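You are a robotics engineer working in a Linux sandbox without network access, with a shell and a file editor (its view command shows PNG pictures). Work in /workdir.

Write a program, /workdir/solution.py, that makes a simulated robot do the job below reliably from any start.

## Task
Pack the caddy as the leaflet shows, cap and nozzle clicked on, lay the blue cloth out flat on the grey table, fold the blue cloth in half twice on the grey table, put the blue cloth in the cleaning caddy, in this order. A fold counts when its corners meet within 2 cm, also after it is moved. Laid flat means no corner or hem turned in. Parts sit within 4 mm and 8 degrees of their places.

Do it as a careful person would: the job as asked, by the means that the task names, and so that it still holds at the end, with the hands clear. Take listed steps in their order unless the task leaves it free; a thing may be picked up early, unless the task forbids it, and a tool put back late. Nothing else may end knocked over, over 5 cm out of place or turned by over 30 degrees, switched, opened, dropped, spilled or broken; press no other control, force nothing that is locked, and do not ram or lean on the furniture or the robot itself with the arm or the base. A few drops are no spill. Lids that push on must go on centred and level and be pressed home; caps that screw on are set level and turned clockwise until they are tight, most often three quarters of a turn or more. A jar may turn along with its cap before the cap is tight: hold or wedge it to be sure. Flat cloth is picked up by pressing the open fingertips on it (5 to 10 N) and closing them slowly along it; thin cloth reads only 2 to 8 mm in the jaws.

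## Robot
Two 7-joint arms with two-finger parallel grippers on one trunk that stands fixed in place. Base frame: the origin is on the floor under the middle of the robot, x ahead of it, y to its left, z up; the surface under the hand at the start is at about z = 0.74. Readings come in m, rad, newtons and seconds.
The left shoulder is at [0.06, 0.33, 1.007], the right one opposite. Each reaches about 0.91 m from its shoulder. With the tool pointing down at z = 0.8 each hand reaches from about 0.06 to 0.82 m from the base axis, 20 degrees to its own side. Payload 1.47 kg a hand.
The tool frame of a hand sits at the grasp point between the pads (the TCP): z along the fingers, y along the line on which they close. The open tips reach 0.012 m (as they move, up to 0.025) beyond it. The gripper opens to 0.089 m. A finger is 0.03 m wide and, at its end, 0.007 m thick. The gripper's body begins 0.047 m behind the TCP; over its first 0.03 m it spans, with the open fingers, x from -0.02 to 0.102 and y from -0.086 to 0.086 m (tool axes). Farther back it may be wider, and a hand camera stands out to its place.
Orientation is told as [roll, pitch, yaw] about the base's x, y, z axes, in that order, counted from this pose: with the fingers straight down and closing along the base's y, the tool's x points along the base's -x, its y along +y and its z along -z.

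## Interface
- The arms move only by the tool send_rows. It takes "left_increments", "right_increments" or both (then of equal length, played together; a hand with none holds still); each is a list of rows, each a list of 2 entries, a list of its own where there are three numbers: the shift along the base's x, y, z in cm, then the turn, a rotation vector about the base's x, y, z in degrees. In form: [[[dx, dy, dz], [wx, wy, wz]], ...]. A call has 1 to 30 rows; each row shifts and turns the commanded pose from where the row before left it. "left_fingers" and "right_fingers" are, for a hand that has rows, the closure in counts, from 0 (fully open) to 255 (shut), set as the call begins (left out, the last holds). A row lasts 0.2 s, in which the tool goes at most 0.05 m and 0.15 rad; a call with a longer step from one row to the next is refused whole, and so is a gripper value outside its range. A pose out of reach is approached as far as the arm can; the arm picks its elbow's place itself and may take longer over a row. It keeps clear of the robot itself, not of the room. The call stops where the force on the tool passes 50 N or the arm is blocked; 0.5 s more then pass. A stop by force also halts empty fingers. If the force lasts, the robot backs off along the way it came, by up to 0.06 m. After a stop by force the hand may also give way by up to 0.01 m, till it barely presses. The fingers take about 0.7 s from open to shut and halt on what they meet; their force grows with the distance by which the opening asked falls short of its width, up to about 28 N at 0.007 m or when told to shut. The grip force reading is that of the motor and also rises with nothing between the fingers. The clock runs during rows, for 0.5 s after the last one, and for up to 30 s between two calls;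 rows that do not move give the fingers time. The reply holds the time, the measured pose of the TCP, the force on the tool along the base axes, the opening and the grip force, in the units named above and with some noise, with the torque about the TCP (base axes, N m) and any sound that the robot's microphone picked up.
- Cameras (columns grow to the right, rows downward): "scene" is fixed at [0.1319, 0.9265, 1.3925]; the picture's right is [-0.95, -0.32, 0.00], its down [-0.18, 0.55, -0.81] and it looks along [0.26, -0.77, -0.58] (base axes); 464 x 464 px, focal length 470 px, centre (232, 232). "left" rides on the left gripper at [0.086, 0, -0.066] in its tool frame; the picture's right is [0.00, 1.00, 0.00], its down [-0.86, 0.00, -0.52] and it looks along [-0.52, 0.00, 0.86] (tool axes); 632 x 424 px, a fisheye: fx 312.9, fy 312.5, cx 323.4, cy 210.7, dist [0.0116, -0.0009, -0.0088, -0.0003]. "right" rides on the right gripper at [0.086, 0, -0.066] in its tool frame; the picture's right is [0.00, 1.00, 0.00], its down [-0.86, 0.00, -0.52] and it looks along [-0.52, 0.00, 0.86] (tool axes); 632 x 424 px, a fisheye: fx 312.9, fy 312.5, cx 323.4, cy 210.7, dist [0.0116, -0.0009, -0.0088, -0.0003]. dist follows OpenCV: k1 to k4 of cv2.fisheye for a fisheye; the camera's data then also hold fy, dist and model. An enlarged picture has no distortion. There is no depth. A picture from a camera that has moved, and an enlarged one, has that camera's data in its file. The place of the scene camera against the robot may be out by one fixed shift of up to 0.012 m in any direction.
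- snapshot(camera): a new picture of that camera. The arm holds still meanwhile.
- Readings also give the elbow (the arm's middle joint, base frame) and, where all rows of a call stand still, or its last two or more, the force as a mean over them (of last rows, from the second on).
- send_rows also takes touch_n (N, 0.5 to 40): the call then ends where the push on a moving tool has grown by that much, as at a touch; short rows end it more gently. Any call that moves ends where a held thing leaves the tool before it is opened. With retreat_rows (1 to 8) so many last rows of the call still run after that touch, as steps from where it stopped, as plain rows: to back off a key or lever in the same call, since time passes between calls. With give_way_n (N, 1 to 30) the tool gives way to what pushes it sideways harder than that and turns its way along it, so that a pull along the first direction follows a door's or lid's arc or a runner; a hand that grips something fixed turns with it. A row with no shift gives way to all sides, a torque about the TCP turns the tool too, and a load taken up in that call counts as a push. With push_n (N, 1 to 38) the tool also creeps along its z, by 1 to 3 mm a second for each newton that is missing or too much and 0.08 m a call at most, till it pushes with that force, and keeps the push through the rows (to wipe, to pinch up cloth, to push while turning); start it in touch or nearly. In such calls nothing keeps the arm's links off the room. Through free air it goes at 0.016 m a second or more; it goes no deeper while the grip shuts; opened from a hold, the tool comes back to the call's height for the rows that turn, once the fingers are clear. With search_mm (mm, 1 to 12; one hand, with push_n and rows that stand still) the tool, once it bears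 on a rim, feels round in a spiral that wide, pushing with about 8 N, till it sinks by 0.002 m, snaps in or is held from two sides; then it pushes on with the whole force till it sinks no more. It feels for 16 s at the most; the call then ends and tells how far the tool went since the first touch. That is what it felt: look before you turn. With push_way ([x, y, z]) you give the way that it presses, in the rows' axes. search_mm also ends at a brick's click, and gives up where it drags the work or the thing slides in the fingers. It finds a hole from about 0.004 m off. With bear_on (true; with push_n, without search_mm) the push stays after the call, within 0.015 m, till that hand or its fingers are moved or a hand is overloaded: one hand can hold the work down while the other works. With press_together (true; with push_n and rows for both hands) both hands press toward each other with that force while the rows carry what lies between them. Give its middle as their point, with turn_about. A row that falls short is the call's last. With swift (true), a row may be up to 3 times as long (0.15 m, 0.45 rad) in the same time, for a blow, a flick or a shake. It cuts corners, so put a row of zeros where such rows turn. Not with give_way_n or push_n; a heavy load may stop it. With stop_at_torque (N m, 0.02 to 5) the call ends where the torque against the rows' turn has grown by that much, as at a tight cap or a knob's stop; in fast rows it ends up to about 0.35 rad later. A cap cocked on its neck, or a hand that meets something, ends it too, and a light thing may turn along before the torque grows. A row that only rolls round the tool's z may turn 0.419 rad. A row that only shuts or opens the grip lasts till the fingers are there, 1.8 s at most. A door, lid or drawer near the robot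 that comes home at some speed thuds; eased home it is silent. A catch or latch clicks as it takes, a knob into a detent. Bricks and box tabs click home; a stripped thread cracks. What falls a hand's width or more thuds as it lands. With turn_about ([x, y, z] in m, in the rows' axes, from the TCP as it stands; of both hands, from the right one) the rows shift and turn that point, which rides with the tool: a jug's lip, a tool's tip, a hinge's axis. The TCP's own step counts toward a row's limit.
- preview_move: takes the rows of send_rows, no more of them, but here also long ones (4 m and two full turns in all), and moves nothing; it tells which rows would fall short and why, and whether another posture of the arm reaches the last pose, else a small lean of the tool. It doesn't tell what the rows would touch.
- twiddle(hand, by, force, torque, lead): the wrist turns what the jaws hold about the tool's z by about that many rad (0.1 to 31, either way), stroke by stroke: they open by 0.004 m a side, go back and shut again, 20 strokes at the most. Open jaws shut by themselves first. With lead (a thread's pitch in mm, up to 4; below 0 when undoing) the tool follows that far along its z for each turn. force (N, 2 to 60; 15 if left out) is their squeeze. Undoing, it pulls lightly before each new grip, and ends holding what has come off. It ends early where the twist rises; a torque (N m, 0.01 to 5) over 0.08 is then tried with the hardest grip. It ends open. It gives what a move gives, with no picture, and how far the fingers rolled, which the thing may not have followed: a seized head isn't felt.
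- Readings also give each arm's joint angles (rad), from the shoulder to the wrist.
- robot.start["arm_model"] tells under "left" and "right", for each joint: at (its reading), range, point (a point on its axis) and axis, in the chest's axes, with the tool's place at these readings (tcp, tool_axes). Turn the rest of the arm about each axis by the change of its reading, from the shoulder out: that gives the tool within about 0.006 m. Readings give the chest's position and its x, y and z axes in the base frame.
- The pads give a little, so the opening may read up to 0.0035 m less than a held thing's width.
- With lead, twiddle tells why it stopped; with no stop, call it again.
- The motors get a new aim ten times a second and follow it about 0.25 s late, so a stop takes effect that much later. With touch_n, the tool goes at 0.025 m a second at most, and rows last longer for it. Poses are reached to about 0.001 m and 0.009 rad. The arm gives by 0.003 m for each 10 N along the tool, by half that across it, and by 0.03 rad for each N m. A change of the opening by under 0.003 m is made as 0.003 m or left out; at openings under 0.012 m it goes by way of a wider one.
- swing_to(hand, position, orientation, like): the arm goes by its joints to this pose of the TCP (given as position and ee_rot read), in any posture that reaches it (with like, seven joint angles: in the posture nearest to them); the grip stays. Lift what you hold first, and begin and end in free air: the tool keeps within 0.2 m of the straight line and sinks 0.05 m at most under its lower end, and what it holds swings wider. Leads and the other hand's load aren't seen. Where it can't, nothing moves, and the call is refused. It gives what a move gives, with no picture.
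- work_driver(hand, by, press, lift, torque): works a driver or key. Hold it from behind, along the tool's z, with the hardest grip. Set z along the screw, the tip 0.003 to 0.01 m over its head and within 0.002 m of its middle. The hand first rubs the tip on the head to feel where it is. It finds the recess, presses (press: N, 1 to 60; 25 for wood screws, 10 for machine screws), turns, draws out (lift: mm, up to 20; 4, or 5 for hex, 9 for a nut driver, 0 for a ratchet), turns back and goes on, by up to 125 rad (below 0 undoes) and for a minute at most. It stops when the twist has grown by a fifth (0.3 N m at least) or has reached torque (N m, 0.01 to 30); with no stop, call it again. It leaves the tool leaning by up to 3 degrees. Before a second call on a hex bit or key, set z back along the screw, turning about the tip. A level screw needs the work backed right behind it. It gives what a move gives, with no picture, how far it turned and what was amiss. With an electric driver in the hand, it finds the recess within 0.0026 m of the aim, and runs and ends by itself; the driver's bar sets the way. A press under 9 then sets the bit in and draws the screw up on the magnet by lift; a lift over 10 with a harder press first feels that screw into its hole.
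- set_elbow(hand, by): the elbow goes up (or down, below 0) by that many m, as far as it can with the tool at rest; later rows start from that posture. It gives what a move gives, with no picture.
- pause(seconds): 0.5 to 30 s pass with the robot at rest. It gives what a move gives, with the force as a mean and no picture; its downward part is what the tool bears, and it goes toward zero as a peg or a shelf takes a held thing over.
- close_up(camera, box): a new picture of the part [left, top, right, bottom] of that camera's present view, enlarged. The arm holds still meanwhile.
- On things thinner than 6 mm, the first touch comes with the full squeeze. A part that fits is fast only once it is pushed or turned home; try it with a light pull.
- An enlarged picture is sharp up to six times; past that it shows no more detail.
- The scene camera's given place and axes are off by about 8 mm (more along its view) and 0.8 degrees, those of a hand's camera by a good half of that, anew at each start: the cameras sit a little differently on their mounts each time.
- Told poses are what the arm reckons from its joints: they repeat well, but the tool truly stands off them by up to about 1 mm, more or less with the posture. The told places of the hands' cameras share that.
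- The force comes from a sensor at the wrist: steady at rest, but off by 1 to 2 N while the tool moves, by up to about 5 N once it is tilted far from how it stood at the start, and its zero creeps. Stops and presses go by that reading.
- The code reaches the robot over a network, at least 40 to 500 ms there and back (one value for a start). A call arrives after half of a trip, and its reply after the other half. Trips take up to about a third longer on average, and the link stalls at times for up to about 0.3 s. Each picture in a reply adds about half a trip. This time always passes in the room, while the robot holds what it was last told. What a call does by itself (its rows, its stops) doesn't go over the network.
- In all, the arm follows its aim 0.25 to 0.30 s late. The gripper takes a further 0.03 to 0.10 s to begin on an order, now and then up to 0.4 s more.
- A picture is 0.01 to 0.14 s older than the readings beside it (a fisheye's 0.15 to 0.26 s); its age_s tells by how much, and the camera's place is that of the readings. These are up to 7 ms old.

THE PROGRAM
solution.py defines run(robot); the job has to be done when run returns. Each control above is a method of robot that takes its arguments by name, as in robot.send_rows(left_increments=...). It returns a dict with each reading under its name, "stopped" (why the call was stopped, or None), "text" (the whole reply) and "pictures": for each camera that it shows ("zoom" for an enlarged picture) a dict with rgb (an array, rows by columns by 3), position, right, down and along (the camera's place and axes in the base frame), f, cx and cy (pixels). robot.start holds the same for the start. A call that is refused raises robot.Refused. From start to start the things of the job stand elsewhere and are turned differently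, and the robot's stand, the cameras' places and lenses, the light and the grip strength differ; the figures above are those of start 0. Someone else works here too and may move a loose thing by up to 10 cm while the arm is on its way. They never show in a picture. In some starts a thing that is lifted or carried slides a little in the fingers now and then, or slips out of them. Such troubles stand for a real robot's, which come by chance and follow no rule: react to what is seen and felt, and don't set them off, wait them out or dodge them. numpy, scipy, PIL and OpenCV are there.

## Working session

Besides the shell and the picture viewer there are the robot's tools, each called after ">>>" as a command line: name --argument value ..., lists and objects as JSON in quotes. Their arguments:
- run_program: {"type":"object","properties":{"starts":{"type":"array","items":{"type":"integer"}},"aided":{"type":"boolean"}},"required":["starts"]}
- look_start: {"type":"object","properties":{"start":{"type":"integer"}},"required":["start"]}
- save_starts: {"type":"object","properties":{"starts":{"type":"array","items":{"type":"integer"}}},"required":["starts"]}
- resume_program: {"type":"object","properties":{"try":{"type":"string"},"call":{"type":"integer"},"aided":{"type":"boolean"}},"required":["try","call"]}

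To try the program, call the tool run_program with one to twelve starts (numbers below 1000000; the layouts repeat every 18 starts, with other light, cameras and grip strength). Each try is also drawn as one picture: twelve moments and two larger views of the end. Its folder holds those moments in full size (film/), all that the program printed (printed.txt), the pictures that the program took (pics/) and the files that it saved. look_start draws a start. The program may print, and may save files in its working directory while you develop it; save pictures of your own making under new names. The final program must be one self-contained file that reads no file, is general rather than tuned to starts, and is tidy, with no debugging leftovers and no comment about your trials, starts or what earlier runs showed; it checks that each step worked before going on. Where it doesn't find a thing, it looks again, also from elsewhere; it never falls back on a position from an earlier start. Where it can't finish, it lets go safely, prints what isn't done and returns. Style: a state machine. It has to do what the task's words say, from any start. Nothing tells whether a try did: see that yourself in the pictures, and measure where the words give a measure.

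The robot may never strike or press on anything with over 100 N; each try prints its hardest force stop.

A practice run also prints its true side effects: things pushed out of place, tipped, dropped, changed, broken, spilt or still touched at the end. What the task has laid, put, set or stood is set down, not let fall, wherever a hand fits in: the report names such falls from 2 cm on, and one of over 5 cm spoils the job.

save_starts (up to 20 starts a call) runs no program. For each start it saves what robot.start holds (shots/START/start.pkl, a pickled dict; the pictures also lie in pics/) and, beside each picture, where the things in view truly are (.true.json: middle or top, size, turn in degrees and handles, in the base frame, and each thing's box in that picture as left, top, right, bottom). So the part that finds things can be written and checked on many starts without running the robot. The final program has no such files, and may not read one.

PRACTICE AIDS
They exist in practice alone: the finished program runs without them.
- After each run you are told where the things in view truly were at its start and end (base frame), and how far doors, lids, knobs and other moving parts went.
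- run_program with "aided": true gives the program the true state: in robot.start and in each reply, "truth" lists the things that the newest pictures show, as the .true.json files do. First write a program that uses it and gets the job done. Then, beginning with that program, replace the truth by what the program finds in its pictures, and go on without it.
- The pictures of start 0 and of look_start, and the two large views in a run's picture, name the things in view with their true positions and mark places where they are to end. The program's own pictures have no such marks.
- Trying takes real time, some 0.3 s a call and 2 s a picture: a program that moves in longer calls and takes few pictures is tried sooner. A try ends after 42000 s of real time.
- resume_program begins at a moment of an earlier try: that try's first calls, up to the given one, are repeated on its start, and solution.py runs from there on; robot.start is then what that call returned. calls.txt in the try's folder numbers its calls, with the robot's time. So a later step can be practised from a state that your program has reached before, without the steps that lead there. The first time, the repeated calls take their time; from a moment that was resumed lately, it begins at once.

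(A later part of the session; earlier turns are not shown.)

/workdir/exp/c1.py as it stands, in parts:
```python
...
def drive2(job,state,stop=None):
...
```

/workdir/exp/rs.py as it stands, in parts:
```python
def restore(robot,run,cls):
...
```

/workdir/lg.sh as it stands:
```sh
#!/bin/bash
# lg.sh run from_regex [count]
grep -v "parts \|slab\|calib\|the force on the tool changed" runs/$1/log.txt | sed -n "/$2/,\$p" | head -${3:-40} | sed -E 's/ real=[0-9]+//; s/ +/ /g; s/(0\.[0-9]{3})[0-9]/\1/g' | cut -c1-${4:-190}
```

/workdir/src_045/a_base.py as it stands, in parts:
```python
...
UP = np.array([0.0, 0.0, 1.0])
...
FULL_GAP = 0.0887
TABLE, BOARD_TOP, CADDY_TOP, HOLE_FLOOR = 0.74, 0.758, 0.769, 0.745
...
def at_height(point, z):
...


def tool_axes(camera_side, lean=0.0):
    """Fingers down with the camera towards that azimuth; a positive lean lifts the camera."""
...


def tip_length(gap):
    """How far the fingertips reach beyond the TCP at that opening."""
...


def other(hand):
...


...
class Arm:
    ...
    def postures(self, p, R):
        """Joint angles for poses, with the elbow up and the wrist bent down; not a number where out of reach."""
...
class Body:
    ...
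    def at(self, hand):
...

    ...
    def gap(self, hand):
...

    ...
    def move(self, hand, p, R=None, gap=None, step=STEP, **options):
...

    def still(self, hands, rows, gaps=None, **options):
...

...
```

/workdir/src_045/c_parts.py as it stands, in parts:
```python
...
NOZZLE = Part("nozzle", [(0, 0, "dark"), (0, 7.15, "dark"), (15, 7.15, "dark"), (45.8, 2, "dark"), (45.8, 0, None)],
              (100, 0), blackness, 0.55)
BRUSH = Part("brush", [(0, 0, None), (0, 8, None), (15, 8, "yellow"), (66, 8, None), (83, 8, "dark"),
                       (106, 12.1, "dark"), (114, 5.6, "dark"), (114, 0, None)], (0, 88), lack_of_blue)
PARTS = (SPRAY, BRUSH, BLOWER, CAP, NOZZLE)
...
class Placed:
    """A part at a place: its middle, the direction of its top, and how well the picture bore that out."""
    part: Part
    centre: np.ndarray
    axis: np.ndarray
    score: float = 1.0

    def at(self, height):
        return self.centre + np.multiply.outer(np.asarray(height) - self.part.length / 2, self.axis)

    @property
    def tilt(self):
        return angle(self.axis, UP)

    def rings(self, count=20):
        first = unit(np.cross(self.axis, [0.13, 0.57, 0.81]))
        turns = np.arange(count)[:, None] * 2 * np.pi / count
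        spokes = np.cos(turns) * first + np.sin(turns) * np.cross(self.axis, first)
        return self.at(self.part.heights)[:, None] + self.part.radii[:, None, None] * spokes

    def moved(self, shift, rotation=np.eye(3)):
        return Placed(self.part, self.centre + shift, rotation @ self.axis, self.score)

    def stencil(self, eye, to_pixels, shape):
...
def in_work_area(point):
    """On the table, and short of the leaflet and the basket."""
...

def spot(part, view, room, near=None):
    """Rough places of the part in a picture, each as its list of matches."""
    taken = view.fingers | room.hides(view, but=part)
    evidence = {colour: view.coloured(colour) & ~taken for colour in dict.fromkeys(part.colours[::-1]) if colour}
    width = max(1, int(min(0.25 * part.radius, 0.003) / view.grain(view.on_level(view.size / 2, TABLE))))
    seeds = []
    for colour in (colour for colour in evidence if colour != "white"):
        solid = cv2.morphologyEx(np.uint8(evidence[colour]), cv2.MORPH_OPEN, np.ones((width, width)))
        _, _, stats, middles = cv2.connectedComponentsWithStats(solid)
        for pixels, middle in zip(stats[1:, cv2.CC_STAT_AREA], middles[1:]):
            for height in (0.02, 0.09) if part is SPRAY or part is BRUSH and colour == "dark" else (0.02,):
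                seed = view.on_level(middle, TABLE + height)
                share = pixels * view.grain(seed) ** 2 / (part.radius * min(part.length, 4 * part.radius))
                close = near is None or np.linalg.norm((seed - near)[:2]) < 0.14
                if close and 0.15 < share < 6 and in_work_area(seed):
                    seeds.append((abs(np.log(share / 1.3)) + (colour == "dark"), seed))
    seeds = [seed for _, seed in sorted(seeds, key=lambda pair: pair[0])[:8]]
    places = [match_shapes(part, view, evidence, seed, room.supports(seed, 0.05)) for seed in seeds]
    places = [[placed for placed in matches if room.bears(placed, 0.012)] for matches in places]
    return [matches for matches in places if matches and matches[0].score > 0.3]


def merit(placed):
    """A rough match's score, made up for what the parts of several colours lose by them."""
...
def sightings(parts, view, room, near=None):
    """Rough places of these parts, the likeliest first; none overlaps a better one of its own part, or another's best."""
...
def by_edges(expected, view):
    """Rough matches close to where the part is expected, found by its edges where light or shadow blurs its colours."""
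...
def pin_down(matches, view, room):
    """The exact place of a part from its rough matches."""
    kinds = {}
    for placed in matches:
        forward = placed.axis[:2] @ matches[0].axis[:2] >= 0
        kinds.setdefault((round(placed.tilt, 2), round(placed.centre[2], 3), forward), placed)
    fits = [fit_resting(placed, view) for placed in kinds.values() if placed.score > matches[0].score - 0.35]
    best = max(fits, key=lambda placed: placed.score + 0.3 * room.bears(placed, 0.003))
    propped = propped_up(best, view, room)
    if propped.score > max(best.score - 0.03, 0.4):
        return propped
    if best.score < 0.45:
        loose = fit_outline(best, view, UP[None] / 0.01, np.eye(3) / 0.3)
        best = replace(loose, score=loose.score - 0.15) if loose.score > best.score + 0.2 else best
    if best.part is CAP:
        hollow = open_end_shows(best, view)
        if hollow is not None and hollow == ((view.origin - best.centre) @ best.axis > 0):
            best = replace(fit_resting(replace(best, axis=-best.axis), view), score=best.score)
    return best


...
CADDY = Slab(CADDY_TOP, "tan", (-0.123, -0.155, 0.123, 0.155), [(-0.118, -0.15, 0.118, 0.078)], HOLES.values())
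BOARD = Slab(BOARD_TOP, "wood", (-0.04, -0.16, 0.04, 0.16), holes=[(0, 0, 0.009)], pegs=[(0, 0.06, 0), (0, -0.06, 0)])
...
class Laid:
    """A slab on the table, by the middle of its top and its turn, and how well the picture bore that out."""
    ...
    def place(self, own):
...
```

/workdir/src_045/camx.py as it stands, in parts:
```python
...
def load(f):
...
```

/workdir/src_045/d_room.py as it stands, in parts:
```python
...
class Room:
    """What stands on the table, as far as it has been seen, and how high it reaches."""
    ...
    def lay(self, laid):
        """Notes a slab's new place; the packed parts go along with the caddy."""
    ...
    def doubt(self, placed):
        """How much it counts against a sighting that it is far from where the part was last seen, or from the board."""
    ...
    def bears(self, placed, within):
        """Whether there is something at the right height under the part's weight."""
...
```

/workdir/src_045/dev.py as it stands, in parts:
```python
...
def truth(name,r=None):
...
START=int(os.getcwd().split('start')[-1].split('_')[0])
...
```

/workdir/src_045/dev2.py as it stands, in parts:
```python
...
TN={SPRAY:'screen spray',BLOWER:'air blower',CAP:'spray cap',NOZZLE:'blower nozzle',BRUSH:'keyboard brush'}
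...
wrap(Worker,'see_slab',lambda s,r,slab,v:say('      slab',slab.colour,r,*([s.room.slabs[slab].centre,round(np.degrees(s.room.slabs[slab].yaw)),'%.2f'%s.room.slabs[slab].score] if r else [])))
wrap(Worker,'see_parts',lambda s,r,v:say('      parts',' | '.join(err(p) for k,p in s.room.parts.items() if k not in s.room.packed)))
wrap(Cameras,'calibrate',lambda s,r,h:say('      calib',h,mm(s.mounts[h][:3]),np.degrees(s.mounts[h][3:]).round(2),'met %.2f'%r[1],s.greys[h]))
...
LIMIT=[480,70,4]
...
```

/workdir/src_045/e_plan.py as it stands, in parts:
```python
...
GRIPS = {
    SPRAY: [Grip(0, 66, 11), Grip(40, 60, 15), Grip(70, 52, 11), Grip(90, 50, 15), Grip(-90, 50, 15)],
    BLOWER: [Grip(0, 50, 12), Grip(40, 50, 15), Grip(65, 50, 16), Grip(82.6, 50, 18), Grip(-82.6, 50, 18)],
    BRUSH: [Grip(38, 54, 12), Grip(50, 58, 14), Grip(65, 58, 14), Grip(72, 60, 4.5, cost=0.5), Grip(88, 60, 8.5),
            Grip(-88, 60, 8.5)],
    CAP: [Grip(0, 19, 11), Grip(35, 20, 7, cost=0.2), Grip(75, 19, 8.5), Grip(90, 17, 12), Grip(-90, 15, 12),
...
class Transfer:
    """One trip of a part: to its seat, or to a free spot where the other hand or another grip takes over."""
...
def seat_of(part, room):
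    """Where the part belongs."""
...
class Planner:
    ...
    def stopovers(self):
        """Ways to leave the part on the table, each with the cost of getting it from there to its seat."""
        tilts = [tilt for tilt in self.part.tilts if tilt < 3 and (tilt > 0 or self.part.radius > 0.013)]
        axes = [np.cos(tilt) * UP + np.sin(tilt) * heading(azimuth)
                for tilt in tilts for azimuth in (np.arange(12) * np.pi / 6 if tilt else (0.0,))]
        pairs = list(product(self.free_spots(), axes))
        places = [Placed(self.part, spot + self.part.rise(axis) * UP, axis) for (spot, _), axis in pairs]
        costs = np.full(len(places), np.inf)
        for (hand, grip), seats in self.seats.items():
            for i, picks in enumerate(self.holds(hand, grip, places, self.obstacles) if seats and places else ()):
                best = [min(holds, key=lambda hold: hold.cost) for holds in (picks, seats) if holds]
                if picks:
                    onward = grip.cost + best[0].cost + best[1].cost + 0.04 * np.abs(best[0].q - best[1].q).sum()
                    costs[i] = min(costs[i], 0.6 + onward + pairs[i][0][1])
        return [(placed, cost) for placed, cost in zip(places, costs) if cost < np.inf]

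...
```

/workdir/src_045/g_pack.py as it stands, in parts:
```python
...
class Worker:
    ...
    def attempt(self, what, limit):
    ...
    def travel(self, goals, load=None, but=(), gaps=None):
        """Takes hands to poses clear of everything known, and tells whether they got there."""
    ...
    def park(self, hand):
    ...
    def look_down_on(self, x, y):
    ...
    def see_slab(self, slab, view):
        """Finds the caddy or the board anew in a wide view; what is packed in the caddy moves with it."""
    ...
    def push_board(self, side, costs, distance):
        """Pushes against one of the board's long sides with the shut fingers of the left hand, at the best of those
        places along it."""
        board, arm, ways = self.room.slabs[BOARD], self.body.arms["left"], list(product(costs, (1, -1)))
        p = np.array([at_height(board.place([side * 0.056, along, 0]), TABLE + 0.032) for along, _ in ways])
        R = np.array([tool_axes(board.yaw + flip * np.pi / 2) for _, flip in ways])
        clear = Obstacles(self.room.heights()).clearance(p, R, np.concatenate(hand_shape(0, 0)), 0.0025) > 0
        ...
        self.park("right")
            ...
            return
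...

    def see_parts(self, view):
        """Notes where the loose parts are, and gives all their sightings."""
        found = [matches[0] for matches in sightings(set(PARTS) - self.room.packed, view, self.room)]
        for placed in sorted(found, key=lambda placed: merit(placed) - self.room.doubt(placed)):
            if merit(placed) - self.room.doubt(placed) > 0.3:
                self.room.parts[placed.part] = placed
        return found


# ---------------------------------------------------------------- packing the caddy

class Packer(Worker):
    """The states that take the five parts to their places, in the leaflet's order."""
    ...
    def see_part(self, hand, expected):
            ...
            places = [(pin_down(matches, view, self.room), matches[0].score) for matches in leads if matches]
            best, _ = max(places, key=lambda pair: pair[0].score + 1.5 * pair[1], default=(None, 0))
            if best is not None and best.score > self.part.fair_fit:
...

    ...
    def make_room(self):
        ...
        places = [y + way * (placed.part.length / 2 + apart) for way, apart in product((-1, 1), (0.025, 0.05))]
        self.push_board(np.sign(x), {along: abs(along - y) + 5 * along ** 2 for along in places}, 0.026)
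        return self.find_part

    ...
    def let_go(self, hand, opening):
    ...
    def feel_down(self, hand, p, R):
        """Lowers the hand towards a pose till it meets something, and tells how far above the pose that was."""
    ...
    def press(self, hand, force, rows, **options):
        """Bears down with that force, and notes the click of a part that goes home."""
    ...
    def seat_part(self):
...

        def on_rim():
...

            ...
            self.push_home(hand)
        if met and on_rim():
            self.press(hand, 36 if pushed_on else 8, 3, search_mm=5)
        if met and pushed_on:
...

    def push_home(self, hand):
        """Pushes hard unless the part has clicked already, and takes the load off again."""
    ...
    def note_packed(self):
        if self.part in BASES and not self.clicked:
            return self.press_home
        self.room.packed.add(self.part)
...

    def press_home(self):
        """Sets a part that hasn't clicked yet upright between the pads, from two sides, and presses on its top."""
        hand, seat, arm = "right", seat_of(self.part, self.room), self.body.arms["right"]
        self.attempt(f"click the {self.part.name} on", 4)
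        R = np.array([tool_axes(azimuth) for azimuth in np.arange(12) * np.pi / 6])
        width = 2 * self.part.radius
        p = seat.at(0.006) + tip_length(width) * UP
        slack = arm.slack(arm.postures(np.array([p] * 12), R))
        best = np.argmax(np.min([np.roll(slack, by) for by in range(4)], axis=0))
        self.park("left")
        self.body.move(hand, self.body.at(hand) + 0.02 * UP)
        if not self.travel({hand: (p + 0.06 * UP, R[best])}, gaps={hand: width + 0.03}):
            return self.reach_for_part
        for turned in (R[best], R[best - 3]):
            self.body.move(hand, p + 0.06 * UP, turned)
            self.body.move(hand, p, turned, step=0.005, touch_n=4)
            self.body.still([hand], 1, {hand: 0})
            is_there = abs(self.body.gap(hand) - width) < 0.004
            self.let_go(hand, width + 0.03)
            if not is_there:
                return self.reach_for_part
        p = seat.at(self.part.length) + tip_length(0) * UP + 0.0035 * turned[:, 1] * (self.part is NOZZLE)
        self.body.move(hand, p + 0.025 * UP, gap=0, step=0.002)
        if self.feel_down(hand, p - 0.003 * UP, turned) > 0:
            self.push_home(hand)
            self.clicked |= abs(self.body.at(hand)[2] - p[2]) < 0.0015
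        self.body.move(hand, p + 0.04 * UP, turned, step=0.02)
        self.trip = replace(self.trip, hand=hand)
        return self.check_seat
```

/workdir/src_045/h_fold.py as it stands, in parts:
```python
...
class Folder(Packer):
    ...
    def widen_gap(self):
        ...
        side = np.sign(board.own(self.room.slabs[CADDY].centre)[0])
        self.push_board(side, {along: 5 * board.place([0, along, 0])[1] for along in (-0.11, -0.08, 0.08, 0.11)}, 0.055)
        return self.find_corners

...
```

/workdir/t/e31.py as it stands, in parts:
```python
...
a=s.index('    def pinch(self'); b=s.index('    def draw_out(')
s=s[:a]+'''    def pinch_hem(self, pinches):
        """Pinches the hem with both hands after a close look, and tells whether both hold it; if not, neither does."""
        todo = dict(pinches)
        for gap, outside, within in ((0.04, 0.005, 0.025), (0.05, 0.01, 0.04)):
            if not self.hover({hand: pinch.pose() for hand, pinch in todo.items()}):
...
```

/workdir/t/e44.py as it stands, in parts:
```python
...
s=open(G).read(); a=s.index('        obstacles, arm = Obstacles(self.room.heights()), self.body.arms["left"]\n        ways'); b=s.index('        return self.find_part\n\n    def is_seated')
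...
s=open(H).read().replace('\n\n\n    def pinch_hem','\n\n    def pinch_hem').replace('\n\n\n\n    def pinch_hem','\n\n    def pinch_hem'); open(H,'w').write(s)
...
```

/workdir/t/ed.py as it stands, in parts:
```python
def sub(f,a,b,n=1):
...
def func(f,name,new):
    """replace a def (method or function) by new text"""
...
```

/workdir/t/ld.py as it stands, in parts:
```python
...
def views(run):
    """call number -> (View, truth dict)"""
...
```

```bash
cd /workdir && python - <<'E'
exec(open('t/ed.py').read())
# board push: start farther out
sub(G,"board.place([side * 0.056, along, 0])","board.place([side * 0.064, along, 0])")
sub(G,"for along in places}, 0.026)","for along in places}, 0.034)")
sub(H,"for along in (-0.11, -0.08, 0.08, 0.11)}, 0.055)","for along in (-0.11, -0.08, 0.08, 0.11)}, 0.06)")
# brush
sub(C,"(114, 0, None)], (0, 88), lack_of_blue)","(114, 0, None)], (0, 11, 88), lack_of_blue)")
sub(C,"if room.bears(placed, 0.012)] for matches in places]","if in_work_area(placed.centre) and room.bears(placed, 0.012)]\n              for matches in places]")
sub(E,"(tilt > 0 or self.part.radius > 0.013)","(tilt > 1 or self.part.radius > 0.013)")
func(G,'see_parts','''
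    def see_parts(self, view):
        """Notes where the loose parts are, and gives all their sightings. A standing brush hardly shows from above,
        so the board's hole counts as a sighting of it, to be checked from close by like any other."""
        found = [matches[0] for matches in sightings(set(PARTS) - self.room.packed, view, self.room)]
        if BOARD in self.room.slabs and BRUSH not in self.room.packed:
            found.append(Placed(BRUSH, at_height(self.room.slabs[BOARD].centre, HOLE_FLOOR + BRUSH.length / 2), UP, 0.48))
        for placed in sorted(found, key=lambda placed: merit(placed) - self.room.doubt(placed)):
            if merit(placed) - self.room.doubt(placed) > 0.3:
                self.room.parts[placed.part] = placed
        return found
''')
# nozzle
sub(G,"""        if met and on_rim():
            self.press(hand, 36""","""        if met and (on_rim() or self.part is NOZZLE and not self.clicked):
            self.press(hand, 36""")
func(G,'press_home','''
    def press_home(self):
        """Sets a part that hasn't clicked yet upright between the pads, from two sides, and presses on its top."""
        hand, seat, arm = "right", seat_of(self.part, self.room), self.body.arms["right"]
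        self.attempt(f"click the {self.part.name} on", 4)
        R = np.array([tool_axes(azimuth) for azimuth in np.arange(12) * np.pi / 6])
        width = 2 * self.part.radius
        p = seat.at(0.006) + tip_length(width) * UP
        slack = arm.slack(arm.postures(np.array([p] * 12), R))
        best = np.argmax(np.min([np.roll(slack, by) for by in range(4)], axis=0))
        self.park("left")
        self.body.move(hand, self.body.at(hand) + 0.02 * UP)
        if not self.travel({hand: (p + 0.06 * UP, R[best])}, gaps={hand: FULL_GAP}):
            return self.reach_for_part
        for turned, last in ((R[best], False), (R[best - 3], True)):
            self.body.move(hand, p + 0.06 * UP, turned)
            if not self.body.move(hand, p + 0.004 * UP, turned, step=0.005, touch_n=4)["stopped"]:
                self.body.still([hand], 1, {hand: 0})
            is_there = abs(self.body.gap(hand) - width) < 0.004
            if is_there and last:
                self.press(hand, 18, 3)
                self.press(hand, 2, 2)
            self.let_go(hand, FULL_GAP)
            if not is_there:
                return self.find_base
        p = seat.at(self.part.length) + tip_length(0) * UP + 0.0035 * turned[:, 1] * (self.part is NOZZLE)
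        self.body.move(hand, p + 0.025 * UP, gap=0, step=0.002)
        if self.feel_down(hand, p - 0.003 * UP, turned) > 0:
            self.push_home(hand)
            self.clicked |= abs(self.body.at(hand)[2] - p[2]) < 0.0015
        self.body.move(hand, p + 0.04 * UP, turned, step=0.02)
        self.trip = replace(self.trip, hand=hand)
        return self.check_seat

    def find_base(self):
        """The fingers didn't find the part on its bottle: either the caddy has been moved, or the part has come off."""
        before = seat_of(self.part, self.room).centre
        self.see_slab(CADDY, self.look_down_on(*before[:2]))
        return self.press_home if np.linalg.norm(seat_of(self.part, self.room).centre - before) > 0.005 else self.find_part
''')
E
cat exp/rs.py; cat mkp.sh; cat > t/b44.py <<'E'
exec(open('/workdir/t/ld.py').read())
import time
run='045_start44'; V=views(run)
room=Room([np.array([.06,.33,1]),np.array([.06,-.33,1])])
for n in (24,26,29,30,32,36,37,39,40,44,47,48,50,52,55):
    v,T=V[n]; b=T.get('parts board'); t=T.get('keyboard brush')
    if not b or not t: continue
    room.slabs[BOARD]=Laid(BOARD,at_height(b['centre'],BOARD_TOP),np.radians(b['yaw']))
    exp=Placed(BRUSH,at_height(b['centre'],.802),UP,.48); t0=time.time()
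    leads=[m for m in sightings({BRUSH},v,room,exp.centre)]; leads=leads[:3]+[by_edges(exp,v)]
    P=[(pin_down(m,v,room),m[0].score,np.degrees(m[0].tilt)) for m in leads if m]
    print(n,v.fisheye is not None,'d%.2f'%np.linalg.norm(v.origin-t['centre']),'T',t['tilt'],*['[fit %.2f rough %.2f/%d t%.1f err %s]'%(p.score,s,k,np.degrees(p.tilt),np.round(1000*(p.centre-t['centre']),1)) for p,s,k in P],'%.1fs'%(time.time()-t0))
E
python t/b44.py; ./lg.sh 045_start44 "FIND_PART brush" 34 150
```

```text
def restore(robot,run,cls):
    d='/workdir/runs/%s/'%run; V=pickle.load(open(d+'views.pkl','rb')); calls=pickle.load(open(d+'calls.pkl','rb'))
    if 'arm_model' not in robot.start: robot.start['arm_model']=pickle.load(open('/workdir/shots/0/start.pkl','rb'))['arm_model']
    robot.start.setdefault('pictures',{})['scene']=robot.snapshot(camera='scene')['pictures']['scene']
    j=cls(robot); _LAST[0]=robot.start
    for n,h,tool,gap,m,g,T in V: j.cameras.mounts[h],j.cameras.greys[h]=m,g
    for h in HANDS: j.cameras.lenses[h]=View(j.cameras.picture(h),j.body.pose(h),j.cameras.mounts[h],j.cameras.greys[h])
    for c in calls:
        for slab,name in((CADDY,'cleaning caddy'),(BOARD,'parts board')):
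            t=truth(name,c[3]) if c[3].get('truth') else None
            if t and slab not in j.room.slabs: j.room.lay(Laid(slab,at_height(t['centre'],slab.top),np.radians(t['yaw'])))
    j.cloth_centre=at_height(truth('blue cloth')['centre'],TABLE); j.room.cloth_top=TABLE+.03; j.t0=j.body.reading['time_s']
    return j
def pack_virtual(j):
    for q in PARTS: j.room.parts[q]=seat_of(q,j.room); j.room.packed.add(q)
#!/bin/bash
cd /workdir; cat src/a_base.py src/b_*.py src/c_parts.py src/d_room.py src/e_*.py src/f_*.py src/g_*.py src/h_*.py src/i_run.py src/dev.py src/dev2.py "$@" 2>/dev/null > solution.py; python3 -m py_compile solution.py
29 False d0.27 T 12 0.0s
30 True d0.27 T 12 [fit 0.63 rough 0.40/88 t88.0 err [ -1.9 -14.1 -33.6]] [fit 0.51 rough 0.45/0 t11.5 err [ 2.5 -2.8  0. ]] 1.1s
32 True d0.43 T 12 [fit 0.66 rough 0.61/10 t88.0 err [  9.2 -20.7 -33.6]] [fit 0.34 rough 0.45/0 t9.7 err [-5.   9.8 -0.2]] 1.5s
36 False d0.15 T 12 [fit 0.85 rough 0.66/10 t11.9 err [ 1.8 -2.1  0.5]] [fit 0.47 rough 0.45/0 t10.3 err [ 1.9 -2.5  0.5]] 1.1s
37 True d0.15 T 12 [fit 0.71 rough 0.72/10 t12.0 err [ 2.  -1.3  0.5]] [fit 0.38 rough 0.31/88 t88.0 err [ 146.1 -103.4  -51.6]] [fit 0.13 rough 0.45/0 t0.0 err [-5.9  8.5  0. ]] 1.2s
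39 False d0.16 T 12 [fit 0.93 rough 0.56/88 t11.3 err [-0.8  1.3  0.5]] [fit 0.17 rough 0.41/88 t88.0 err [ 71.8 -98.  -51.6]] [fit 0.20 rough 0.45/0 t0.0 err [-5.5  0.8 -0. ]] 1.6s
40 True d0.16 T 12 [fit 0.85 rough 0.70/10 t10.9 err [-0.1 -0.9  0.5]] [fit 0.23 rough 0.45/0 t0.0 err [-9.1 10.1 -0. ]] 2.3s
44 True d0.38 T 14 [fit 0.88 rough 0.33/10 t9.9 err [ 6.2 -4.   0.5]] 2.0s
#24 t=56.9 FIND_PART brush | r [ 0.583 -0.398 0.9 ] gap 88.7
#26 t=61.3 REACH_FOR_PART brush | r [ 0.540 -0.150 1.0597] gap 88.7
 plan left g-88/60 2.06: az89 ln0 c0.16 o36 > az330 ln0 c0.01 o36 @0.66,0.02
 see None
#30 t=74.0 FIND_PART brush | r [ 0.250 -0.639 1.0194] gap 88.7
#32 t=80.4 REACH_FOR_PART brush | r [ 0.250 -0.639 1.0194] gap 88.7
 plan right g88/60 1.37: az300 ln0 c0.00 o36 > az89 ln88 c0.74 o36 FINAL
 see brush s0.00 [0.390 0.278 0.768] t88.0 ERR[-11.4 33.6 -33.6] T12
 plan right g88/60 1.28: az100 ln0 c0.17 o36 > az89 ln88 c0.74 o36 FINAL
#37 t=96.1 REACH_FOR_PART brush | r [0.411 0.223 0.850] gap 88.7
 plan right g88/60 1.28: az100 ln0 c0.17 o36 > az89 ln88 c0.74 o36 FINAL
 see None
#40 t=106.6 FIND_PART brush | r [0.389 0.281 0.850] gap 88.7
#44 t=122.5 REACH_FOR_PART brush | r [ 0.249 -0.639 1.02 ] gap 88.7
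 plan NO PLAN
 see None
#48 t=133.7 FIND_PART brush | r [ 0.673 -0.401 0.876] gap 88.7
#52 t=145.6 REACH_FOR_PART brush | r [ 0.540 -0.149 1.0599] gap 88.7
 plan left g-88/60 1.95: az104 ln0 c0.05 o36 > az330 ln0 c0.01 o36 @0.66,0.02
 see None
#56 t=158.4 FIND_PART brush | r [ 0.249 -0.639 1.0191] gap 88.7
#58 t=166.2 REACH_FOR_PART brush | r [ 0.249 -0.639 1.0191] gap 88.7
GIVEUP dev limit {'reach the spray': 1, 'pick up the spray': 1, 'carry the spray': 1, 'seat the spray': 1, 'find the brush': 5, 'reach the brush': 5}
#58 t=166 AFTER_PACKING gaps 88.7 88.7 apart 1111 open 0.28 top 72 C [[477, 78, 1], [372, 5, 1], [369, -109, 1], [568, 27, 6]]
#58 t=166 FIND_CORNERS gaps 88.7 88.7 apart 1111 open 0.28 top 72 C [[477, 78, 1], [372, 5, 1], [369, -109, 1], [568, 27, 6]]
#61 t=173 WIDEN_GAP gaps 88.7 88.7 apart 299 open 0.28 top 72 C [[477, 78, 1], [372, 5, 1], [369, -109, 1], [568, 27, 6]]
#66 t=191 FIND_CORNERS gaps 0.0 88.7 apart 855 open 0.28 top 72 C [[477, 78, 1], [372, 5, 1], [369, -109, 1], [568, 27, 6]]
 choose take_hem [('l', 'C3[ 3 -1] s0.74', ''), ('r', 'C2[-1 0] s0.81', '')] out -24 [490 0] #71 top 0.91/1 C3 C2; 0.46/1 -- C2; 0.46/1 C3 --;
#71 t=194 TAKE_HEM gaps 88.7 88.7 apart 299 open 0.28 top 72 C [[477, 78, 1], [372, 5, 1], [369, -109, 1], [568, 27, 6]]
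 holds [('l', 88.7, 1.0467)]
 holds [('r', 88.7, 1.0465)]
 pinch left C3[-1 2] s0.57 #73
 pinch right C2[1 0] s0.36 #74
 holds [('l', 2.5, 0.766)]
```

```bash
cd /workdir && cat > t/bru.py <<'E'
exec(open('/workdir/t/ld.py').read())
import time,re
for run in sys.argv[1:]:
    try: V=views(run)
    except Exception as e: print(run,'no pics'); continue
    room=Room([np.array([.06,.33,1]),np.array([.06,-.33,1])]); L=open(f'runs/{run}/log.txt').read()
    for m in re.finditer(r'see brush s(\S+) .*?ERR(\[.*?\]).*?\n(?:.*\n)*?#(\d+)',L):
        n=int(m.group(3))
        if n not in V: continue
        v,T=V[n]; b=T.get('parts board'); t=T.get('keyboard brush')
        if not b or not t: continue
        room.slabs[BOARD]=Laid(BOARD,at_height(b['centre'],BOARD_TOP),np.radians(b['yaw']))
        exp=Placed(BRUSH,at_height(b['centre'],.802)+[.002,-.002,0],UP,.48)
        leads=[m for m in sightings({BRUSH},v,room,exp.centre)]; leads=leads[:3]+[by_edges(exp,v)]
        P=sorted([(pin_down(m,v,room),m[0].score,np.degrees(m[0].tilt)) for m in leads if m],key=lambda a:-a[0].score-1.5*a[1])
        print(run,n,'T',t['tilt'],'old',m.group(1),m.group(2),*['[fit %.2f rough %.2f/%d t%.1f err %s]'%(p.score,s,k,np.degrees(p.tilt),np.round(1000*(p.centre-t['centre']),1)) for p,s,k in P[:2]])
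E
python t/bru.py $(ls runs | grep -E '^045') | sed -E 's/ +/ /g' | cut -c1-200
```

```text
045_start36 32 T 0 old 0.46 [1.1 0.6 0. ] [fit 0.46 rough 0.64/10 t0.1 err [1.1 0.6 0. ]]
045_start38 32 T 0 old 0.62 [-0.7 0.2 0. ] [fit 0.69 rough 0.32/10 t11.2 err [-4.2 8.9 0.5]]
045_start39 30 T 0 old 0.52 [0.2 0.5 0. ] [fit 0.61 rough 0.78/10 t11.1 err [-4.1 8.8 0.5]]
045_start40 41 T 0 old 0.43 [-0.6 -1.8 0. ] [fit 0.53 rough 0.45/10 t11.9 err [ -6.1 -10.6 0.5]]
045_start42 40 T 0 old 0.51 [-0.5 1. 0. ] [fit 0.61 rough 0.79/10 t11.0 err [ 0.5 10.2 0.5]]
045_start44 37 T 12 old 0.00 [-11.4 33.6 -33.6] [fit 0.71 rough 0.72/10 t12.0 err [ 2. -1.3 0.5]] [fit 0.36 rough 0.45/0 t8.5 err [1.3 0.4 2.3]]
045_start47 34 T 0 old 0.59 [ 0.4 -0.8 0. ] [fit 0.69 rough 0.79/10 t11.3 err [3.1 8.2 0.5]]
045_start48 33 T 0 old 0.68 [-0.7 1. 0. ] [fit 0.75 rough 0.74/10 t12.3 err [ 9. -2.2 0.5]]
045_start50 42 T 0 old 0.79 [ 68.8 35. -51.6] [fit 0.79 rough 0.36/88 t88.0 err [ 68.8 35. -51.6]] [fit 0.65 rough 0.42/10 t0.0 err [ 0. -0.1 -0. ]]
045_start50 54 T 0 old 0.66 [-0. -0. 0.] [fit 0.66 rough 0.73/10 t0.0 err [-0. -0. 0.]]
045_start51 29 T 0 old 0.65 [-0.6 -0.8 -0. ] [fit 0.65 rough 0.75/10 t0.0 err [-0.6 -0.8 -0. ]]
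045_start52 28 T 0 old 0.59 [-0.3 -0.6 0. ] [fit 0.64 rough 0.83/10 t11.0 err [-0.6 -9.7 0.5]] [fit 0.00 rough 0.30/88 t88.0 err [-55.6 90.3 -51.6]]
045_start53 33 T 0 old 0.63 [-0.9 -0. 0. ] [fit 0.63 rough 0.77/10 t0.0 err [-0.9 -0. 0. ]]
```

```bash
cd /workdir && python - <<'E'
exec(open('t/ed.py').read())
sub(C,"best = max(fits, key=lambda placed: placed.score + 0.3 * room.bears(placed, 0.003))","best = max(fits, key=lambda placed: placed.score + 0.3 * room.bears(placed, 0.003) - 0.22 * placed.leans)")
sub(C,"""    def rings(self, count=20):""","""    @property
    def leans(self):
        \"\"\"A slight lean towards the camera or away from it hardly shows, so it takes more to believe in one.\"\"\"
        return 0.1 < self.tilt < 0.4

    def rings(self, count=20):""")
sub(G,"""            best, _ = max(places, key=lambda pair: pair[0].score + 1.5 * pair[1], default=(None, 0))""",
"""            best, _ = max(places, default=(None, 0), key=lambda pair: pair[0].score + 1.5 * pair[1]
                          - 2.5 * min(np.linalg.norm(pair[0].centre - expected.centre), 0.1))""")
E
sed -i 's/key=lambda a:-a\[0\].score-1.5\*a\[1\]/key=lambda a:-a[0].score-1.5*a[1]+2.5*min(.1,np.linalg.norm(a[0].centre-exp.centre))/' t/bru.py; python t/bru.py $(ls runs | grep -E '^045') | sed -E 's/ +/ /g' | cut -c1-200; python t/b44.py | sed -E 's/ +/ /g'| cut -c1-200
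```

```text
045_start36 32 T 0 old 0.46 [1.1 0.6 0. ] [fit 0.46 rough 0.64/10 t0.1 err [1.1 0.6 0. ]]
045_start38 32 T 0 old 0.62 [-0.7 0.2 0. ] [fit 0.62 rough 0.32/10 t0.0 err [-0.7 0.2 0. ]]
045_start39 30 T 0 old 0.52 [0.2 0.5 0. ] [fit 0.52 rough 0.78/10 t0.1 err [0.2 0.5 0. ]]
045_start40 41 T 0 old 0.43 [-0.6 -1.8 0. ] [fit 0.42 rough 0.45/10 t0.0 err [-0.6 -1.8 0. ]]
045_start42 40 T 0 old 0.51 [-0.5 1. 0. ] [fit 0.51 rough 0.79/10 t0.0 err [-0.5 1. 0. ]]
045_start44 37 T 12 old 0.00 [-11.4 33.6 -33.6] [fit 0.71 rough 0.72/10 t12.0 err [ 2. -1.3 0.5]] [fit 0.36 rough 0.45/0 t8.5 err [1.3 0.4 2.3]]
045_start47 34 T 0 old 0.59 [ 0.4 -0.8 0. ] [fit 0.59 rough 0.79/10 t0.0 err [ 0.4 -0.8 0. ]]
045_start48 33 T 0 old 0.68 [-0.7 1. 0. ] [fit 0.68 rough 0.74/10 t0.0 err [-0.7 1. 0. ]]
045_start50 42 T 0 old 0.79 [ 68.8 35. -51.6] [fit 0.65 rough 0.42/10 t0.0 err [ 0. -0.1 -0. ]] [fit 0.79 rough 0.36/88 t88.0 err [ 68.8 35. -51.6]]
045_start50 54 T 0 old 0.66 [-0. -0. 0.] [fit 0.66 rough 0.73/10 t0.0 err [-0. -0. 0.]]
045_start51 29 T 0 old 0.65 [-0.6 -0.8 -0. ] [fit 0.65 rough 0.75/10 t0.0 err [-0.6 -0.8 -0. ]]
045_start52 28 T 0 old 0.59 [-0.3 -0.6 0. ] [fit 0.59 rough 0.83/10 t0.0 err [-0.3 -0.6 0. ]] [fit 0.00 rough 0.30/88 t88.0 err [-55.6 90.3 -51.6]]
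045_start53 33 T 0 old 0.63 [-0.9 -0. 0. ] [fit 0.63 rough 0.77/10 t0.0 err [-0.9 -0. 0. ]]
29 False d0.27 T 12 0.0s
30 True d0.27 T 12 [fit 0.63 rough 0.40/88 t88.0 err [ -1.9 -14.1 -33.6]] [fit 0.51 rough 0.45/0 t11.5 err [ 2.5 -2.8 0. ]] 1.2s
32 True d0.43 T 12 [fit 0.66 rough 0.61/10 t88.0 err [ 9.2 -20.7 -33.6]] [fit 0.34 rough 0.45/0 t9.7 err [-5. 9.8 -0.2]] 1.9s
36 False d0.15 T 12 [fit 0.85 rough 0.66/10 t11.9 err [ 1.8 -2.1 0.5]] [fit 0.47 rough 0.45/0 t10.3 err [ 1.9 -2.5 0.5]] 1.3s
37 True d0.15 T 12 [fit 0.71 rough 0.72/10 t12.0 err [ 2. -1.3 0.5]] [fit 0.38 rough 0.31/88 t88.0 err [ 146.1 -103.4 -51.6]] [fit 0.13 rough 0.45/0 t0.0 err [-5.9 8.5 0. ]] 1.5s
39 False d0.16 T 12 [fit 0.93 rough 0.56/88 t11.3 err [-0.8 1.3 0.5]] [fit 0.17 rough 0.41/88 t88.0 err [ 71.8 -98. -51.6]] [fit 0.20 rough 0.45/0 t0.0 err [-5.5 0.8 -0. ]] 1.6s
40 True d0.16 T 12 [fit 0.85 rough 0.70/10 t10.9 err [-0.1 -0.9 0.5]] [fit 0.23 rough 0.45/0 t0.0 err [-9.1 10.1 -0. ]] 2.0s
44 True d0.38 T 14 [fit 0.88 rough 0.33/10 t9.9 err [ 6.2 -4. 0.5]] 2.1s
```

```bash
cd /workdir && cat > exp/r51.py <<'E'
def experiment(robot):
    j=restore(robot,'045_start%d'%START,Folder); del j.t0
    for q in PARTS[:4]:
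        t=truth(TN[q],robot.start); j.room.parts[q]=seat_of(q,j.room); j.room.packed.add(q)
    t=truth('cleaning caddy',robot.start)
    if t: j.room.lay(Laid(CADDY,at_height(t['centre'],.769),np.radians(t['yaw'])))
    j.part=NOZZLE; LIMIT[:]=[900,70,4]
    if START==51:
        j.room.parts[NOZZLE]=seat_of(NOZZLE,j.room); j.trip=Transfer('right',GRIPS[NOZZLE][0],None,None,None,True,0)
        drive2(j,j.press_home,'after_packing')
    else: drive2(j,j.find_part,'after_packing')
E
./mkp.sh exp/c1.py exp/rs.py exp/r51.py; sed -n 130,136p runs/045_start51/calls.txt | cut -c1-150
```

```text
130 306.0 s send_rows
131 307.6 s send_rows
132 309.4 s send_rows
133 310.7 s send_rows
134 310.8 s close_up
135 311.7 s send_rows
136 317.8 s send_rows
```

>>> resume_program --try "045_start51" --call 133 --aided true

```text
start 51: the program ran to its end; ended at 350 s after 24 calls; force stops 0; side effects: none; picture: runs/046_start51/film.png
truly, at the start (base frame, m): cleaning caddy middle [0.44, -0.427, 0.755], turned -82.0 degrees; screen spray middle [0.369, 0.281, 0.811], turned -76.0 degrees; keyboard brush middle [0.488, 0.251, 0.802], turned -96.0 degrees; air blower middle [0.643, 0.229, 0.805], turned 50.0 degrees; spray cap middle [0.438, 0.325, 0.754], turned 174.0 degrees; blower nozzle middle [0.42, 0.223, 0.764], turned -133.0 degrees; blue cloth middle [0.462, 0.008, 0.76], its own corners [[0.506, 0.095, 0.741], [0.416, 0.042, 0.741], [0.382, -0.106, 0.741], [0.585, 0.013, 0.744]], 27% lying open; grey table top [0.595, -0.085, 0.74], turned 90.0 degrees; cleaning caddy top [0.404, -0.432, 0.745], turned -82.0 degrees; parts board middle [0.488, 0.251, 0.753], turned -96.0 degrees
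truly, at the end (base frame, m): cleaning caddy middle [0.435, -0.428, 0.755], turned -82.0 degrees; screen spray middle [0.54, -0.328, 0.798], turned -136.0 degrees; keyboard brush middle [0.552, -0.41, 0.802], turned -157.0 degrees; air blower middle [0.564, -0.495, 0.792], turned 32.0 degrees; spray cap middle [0.54, -0.328, 0.843], turned 73.0 degrees; blower nozzle middle [0.565, -0.496, 0.853], turned -113.0 degrees; blue cloth middle [0.462, 0.008, 0.76], its own corners [[0.506, 0.095, 0.741], [0.416, 0.042, 0.741], [0.382, -0.106, 0.741], [0.585, 0.013, 0.744]], 27% lying open; grey table top [0.595, -0.085, 0.74], turned 90.0 degrees; cleaning caddy top [0.399, -0.433, 0.745], turned -82.0 degrees; teal t-shirt middle [0.813, -0.485, 0.776], its own corners (two of the hem, then the upper outer ends) [[0.734, -0.49, 0.745], [0.806, -0.482, 0.745], [0.863, -0.584, 0.745], [0.758, -0.409, 0.745]], the middle of its top edge [0.897, -0.508, 0.749], 20% lying open; returns basket middle [0.81, -0.495, 0.76], turned -90.0 degrees; blue plug middle [0.482, -0.879, 0.746], turned 0.0 degrees; blue plug middle [0.534, -0.887, 0.746], turned 0.0 degrees
truly, parts that move: cardboard file first side turns from 90 (shut) to 0 (open) degrees: -0 at the start, -0 to -0 on the way, -0 at the end; cardboard file low outer wall turns from 90 (shut) to 0 (open) degrees: 0 at the start, 0 to 0 on the way, 0 at the end; cardboard file second side turns from 90 (shut) to 0 (open) degrees: -0 at the start, -0 to -0 on the way, -0 at the end; cardboard file second side low ear turns from 90 (shut) to 0 (open) degrees: 0 at the start, 0 to 0 on the way, 0 at the end; cardboard file low inner wall turns from 90 (shut) to 0 (open) degrees: -0 at the start, -0 to -0 on the way, -0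 at the end
5 packed 0 done t=350 open 0.27 top 72 C [[506, 95, 1], [416, 42, 1], [382, -106,
```

```bash
cd /workdir && ./lg.sh 046_start51 "PRESS_HOME" 30 170; python - <<'E'
import pickle,numpy as np
np.set_printoptions(precision=4,suppress=True,linewidth=250)
C=pickle.load(open('runs/046_start51/calls.pkl','rb'))
for n,name,k,r,_ in C:
    if 'right_position' in r:
        T={t['name']:t for t in r.get('truth',[]) if 'centre' in t}
        f=lambda nm:(np.round(1000*np.array(T[nm]['centre'])).astype(int).tolist(),T[nm]['tilt']) if nm in T else None
        print(n,{a:b for a,b in k.items() if 'incre' not in a and a!='push_way'},np.round(1000*np.array(r['right_position']),1),r['right_force'],'%.1f'%(1000*r['right_finger_gap']),'N',f('blower nozzle'),bool(r['stopped']))
E
```

```text
#2 t=310.7 PRESS_HOME nozzle | r [ 0.530 -0.556 0.900] gap 88.4
 press 18 {} z 0.860 F [-4.4 2. 15.3] gap 14.9 False [0.566, -0.497, 0.858]
 press 2 {} z 0.860 F [-0.1 1. 2.5] gap 14.9 False [0.564, -0.497, 0.858]
 down 7.0 F [-0.5 0.1 0.8]
 #19 send_rows TEXT heard: snap
 press 37 {} z 0.900 F [-3.1 1.2 35.8] gap 0.0 True [0.568, -0.498, 0.854]
 press 2 {} z 0.900 F [0.2 0.1 9.8] gap 0.0 True [0.565, -0.496, 0.853]
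#21 t=348.4 CHECK_SEAT nozzle | r [ 0.558 -0.494 0.935] gap 0.0
 seated True nozzle s0.57 [ 0.565 -0.496 0.852] t1.5 ERR[ 0.6 -0.1 -0.9] T4 off [ 1.1 -0.8 -0.8]
#23 t=349.8 NOTE_PACKED nozzle | r [ 0.558 -0.495 0.935] gap 88.8
#23 t=349.8 NEXT_PART nozzle | r [ 0.558 -0.495 0.935] gap 88.8
3 {} [ 530.3 -555.8  920.5] [0.4, 0.3, 0.5] 88.4 N ([575, -500, 859], 31) False
4 {'right_fingers': 0} [ 564.  -496.2  922.5] [-0.3, 0.2, -0.1] 88.4 N ([575, -500, 859], 31) False
5 {} [ 563.9 -496.2  922.5] [-0.4, 0.2, -0.1] 88.4 N ([575, -500, 859], 31) False
6 {'touch_n': 4} [ 563.6 -495.4  865.3] [0.1, 0.3, 0.2] 88.4 N ([575, -500, 859], 31) False
7 {'right_fingers': 255} [ 563.7 -495.5  865.5] [0.0, 0.2, 0.3] 14.4 N ([575, -495, 859], 31) False
8 {'right_fingers': 0} [ 563.7 -495.4  865.4] [-0.1, 0.3, 0.2] 88.8 N ([575, -496, 860], 29) False
9 {} [ 564.  -495.3  940.5] [-0.2, 0.2, 0.0] 88.8 N ([575, -496, 860], 28) False
10 {} [ 564.2 -495.5  921.9] [0.1, 0.4, 0.2] 88.8 N ([575, -496, 860], 28) False
11 {'touch_n': 4} [ 563.7 -495.7  865.7] [-0.1, 0.2, 0.1] 88.8 N ([575, -496, 860], 28) False
12 {'right_fingers': 255} [ 563.9 -495.3  865.7] [-0.1, 0.2, -0.2] 14.9 N ([564, -497, 863], 2) False
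13 {'push_n': 18} [ 565.8 -495.5  860.4] [-4.4, 2.0, 15.3] 14.9 N ([566, -497, 858], 2) False
14 {'push_n': 2} [ 564.4 -495.7  860.5] [-0.1, 1.0, 2.5] 14.9 N ([564, -497, 858], 2) False
15 {'right_fingers': 0} [ 563.8 -495.9  858.9] [-0.2, 0.3, 0.4] 88.8 N ([564, -496, 858], 2) False
16 {} [ 564.4 -495.4  936.3] [-0.2, 0.1, 0.0] 88.8 N ([564, -496, 858], 2) False
17 {'right_fingers': 255} [ 560.2 -495.8  925.9] [-0.3, 0.6, 0.0] 0.0 N ([564, -496, 858], 2) False
18 {'touch_n': 3} [ 561.2 -496.1  905.3] [-0.5, 0.1, 0.8] 0.0 N ([564, -496, 858], 2) True
19 {'push_n': 37} [ 566.9 -499.4  900. ] [-3.1, 1.2, 35.8] 0.0 N ([568, -498, 854], 9) False
20 {'push_n': 2} [ 562.5 -496.7  900.3] [0.2, 0.1, 9.8] 0.0 N ([565, -496, 853], 4) False
21 {} [ 558.1 -494.8  935.8] [-0.2, 0.4, 0.3] 0.0 N ([565, -496, 853], 4) False
22 {'right_fingers': 0} [ 558.  -495.3  935.8] [-0.2, 0.4, -0.1] 88.8 N ([565, -496, 853], 4) False
```

```bash
cd /workdir && cat > t/sq.py <<'E'
import re,sys,glob
AB={'FIND_CORNERS':'fc','TAKE_HEM':'T','HANG_CLOTH':'','DRAW_OUT':'','CHECK_FLAT':'flat','FIRST_FOLD':'F1','LAY_HALF':'h','CLOSE_FIRST_FOLD':'','CHECK_FIRST_FOLD':'c1','SECOND_FOLD':'F2','CLOSE_SECOND_FOLD':'','CHECK_SECOND_FOLD':'c2','PUSH_TO_EDGE':'edge','TAKE_FOLDED':'take','HOIST_FOLDED':'','STOW_FOLDED':'stow','CHECK_STOWED':'end','FINISH':'','AFTER_PACKING':''}
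for f in sorted(glob.glob('runs/%s*/log.txt'%sys.argv[1]),key=lambda f:(f.split('_')[0],int(re.search(r'start(\d+)',f).group(1)))):
    L=open(f).read(); out=[]; i=L.find('AFTER_PACKING'); R=L[:i] if i>0 else L
    from collections import Counter
    c=Counter(re.findall(r'real=\d+ (\w+) (\w+)',R)); odd=['%s.%s%d'%(k[1][:3],k[0][:5].lower(),v) for k,v in c.items() if (k[0] in('MAKE_ROOM','PRESS_HOME','PART_DROPPED','FIND_SEAT','FIND_BASE','REPLAN_CARRY') or (k[0] in('FIND_PART','SEAT_PART') and v>1) or (k[0]=='GRASP_PART' and v>2))]
    for m in re.finditer(r'#\d+ t=(\d+) real=\d+ (\w+) gaps(.*)|(inset 30)|choose \w+ .*? out (-?\d+)|(GIVEUP.{0,40})',L[max(i-30,0):]):
        if m.group(4): out.append('i30'); continue
        if m.group(6): out.append(m.group(6)); continue
        if m.group(5): out.append(('P' if "'P'" in m.group(0) else 'W')+('-' if abs(int(m.group(5)))>90 else '+')); continue
        a=AB.get(m.group(2),m.group(2).lower()); rest=m.group(3); t=m.group(1)
        if m.group(2)=='AFTER_PACKING': a='t'+t
        if a=='flat': a+=(re.search(r'open (\S+)',rest) or [0,''])[1][1:]
        if a=='c1': a+='(%s)'%','.join(re.search(r'MISS (\d+) (\d+)',rest).groups()) if 'MISS' in rest else '(?)'
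        if a in('c2','end','take'): a+='(%s)'%'/'.join(re.search(r'xy (\d+) 3d (\d+)',rest).groups()) if 'SPREAD' in rest else '(?)'
        if a and a not in('T',): out.append(a)
    s=int(re.search(r'start(\d+)',f).group(1))
    print('%d(L%d)'%(s,s%18),*odd,'|',*out,'t'+t if out else '')
E
python t/sq.py 045
```

```text
36(L0) | t274 fc P+ flat.97 F1 h c1(8,11) F2 c2(12/13) edge c2(11/12) edge take(12/23) stow end(16/19) t481
38(L2) | t286 fc P+ flat.98 F1 h c1(8,7) F2 c2(10/15) edge take(9/14) stow end(10/16) t464
39(L3) cap.find_2 cap.part_1 noz.press1 | t354 fc P+ flat.98 F1 h c1(4,6) F2 c2(7/13) edge take(7/15) stow end(9/17) t538
40(L4) blo.find_2 blo.grasp3 blo.part_1 noz.find_4 noz.make_4 | t322 fc P+ flat.86 fc W- flat.99 F1 h c1(10,17) F2 c2(23/31) edge take(22/30) stow end(16/20) t520
42(L6) | t282 fc P+ flat.97 F1 h c1(6,9) F2 c2(8/14) edge take(6/13) stow end(3/11) t450
44(L8) bru.find_5 | t166 fc widen_gap fc W+ flat.98 F1 h put_cloth_down fc fc P- flat.54 fc W+ flat.98 F1 flat.98 F1 flat.98 F1 flat.98 F1 flat.98 F1 GIVEUP could not fold the cloth t456
47(L11) | t357 fc P+ flat.97 F1 h c1(9,9) F2 c2(14/14) edge take(14/14) stow end(16/19) t534
48(L12) noz.find_2 noz.make_1 | t324 fc P+ flat.87 fc W- flat.00 F1 h c1(6,6) F2 c2(10/16) edge take(11/16) stow end(8/19) t553
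50(L14) bru.find_2 bru.make_1 | t304 fc W+ flat.97 F1 h c1(10,7) F2 c2(14/22) edge c2(13/20) edge take(10/23) c2(13/21) edge take(10/22) c2(13/21) edge take(10/23) c2(12/21) edge take(10/23) stow end(14/20) t639
51(L15) bru.find_2 bru.part_1 blo.seat_2 blo.find_1 blo.repla1 noz.find_5 noz.press1 | t393 fc W+ flat.98 F1 h c1(7,3) F2 c2(13/18) edge take(15/18) stow end(14/17) t577
52(L16) | t289 fc W+ draw_clear fc W+ flat.98 F1 h c1(2,8) F2 c2(7/15) edge take(7/17) stow end(7/14) t469
53(L17) noz.find_2 | t274 fc W+ flat.97 F1 h c1(5,9) F2 c2(10/16) edge take(9/15) stow end(12/16) t443
```

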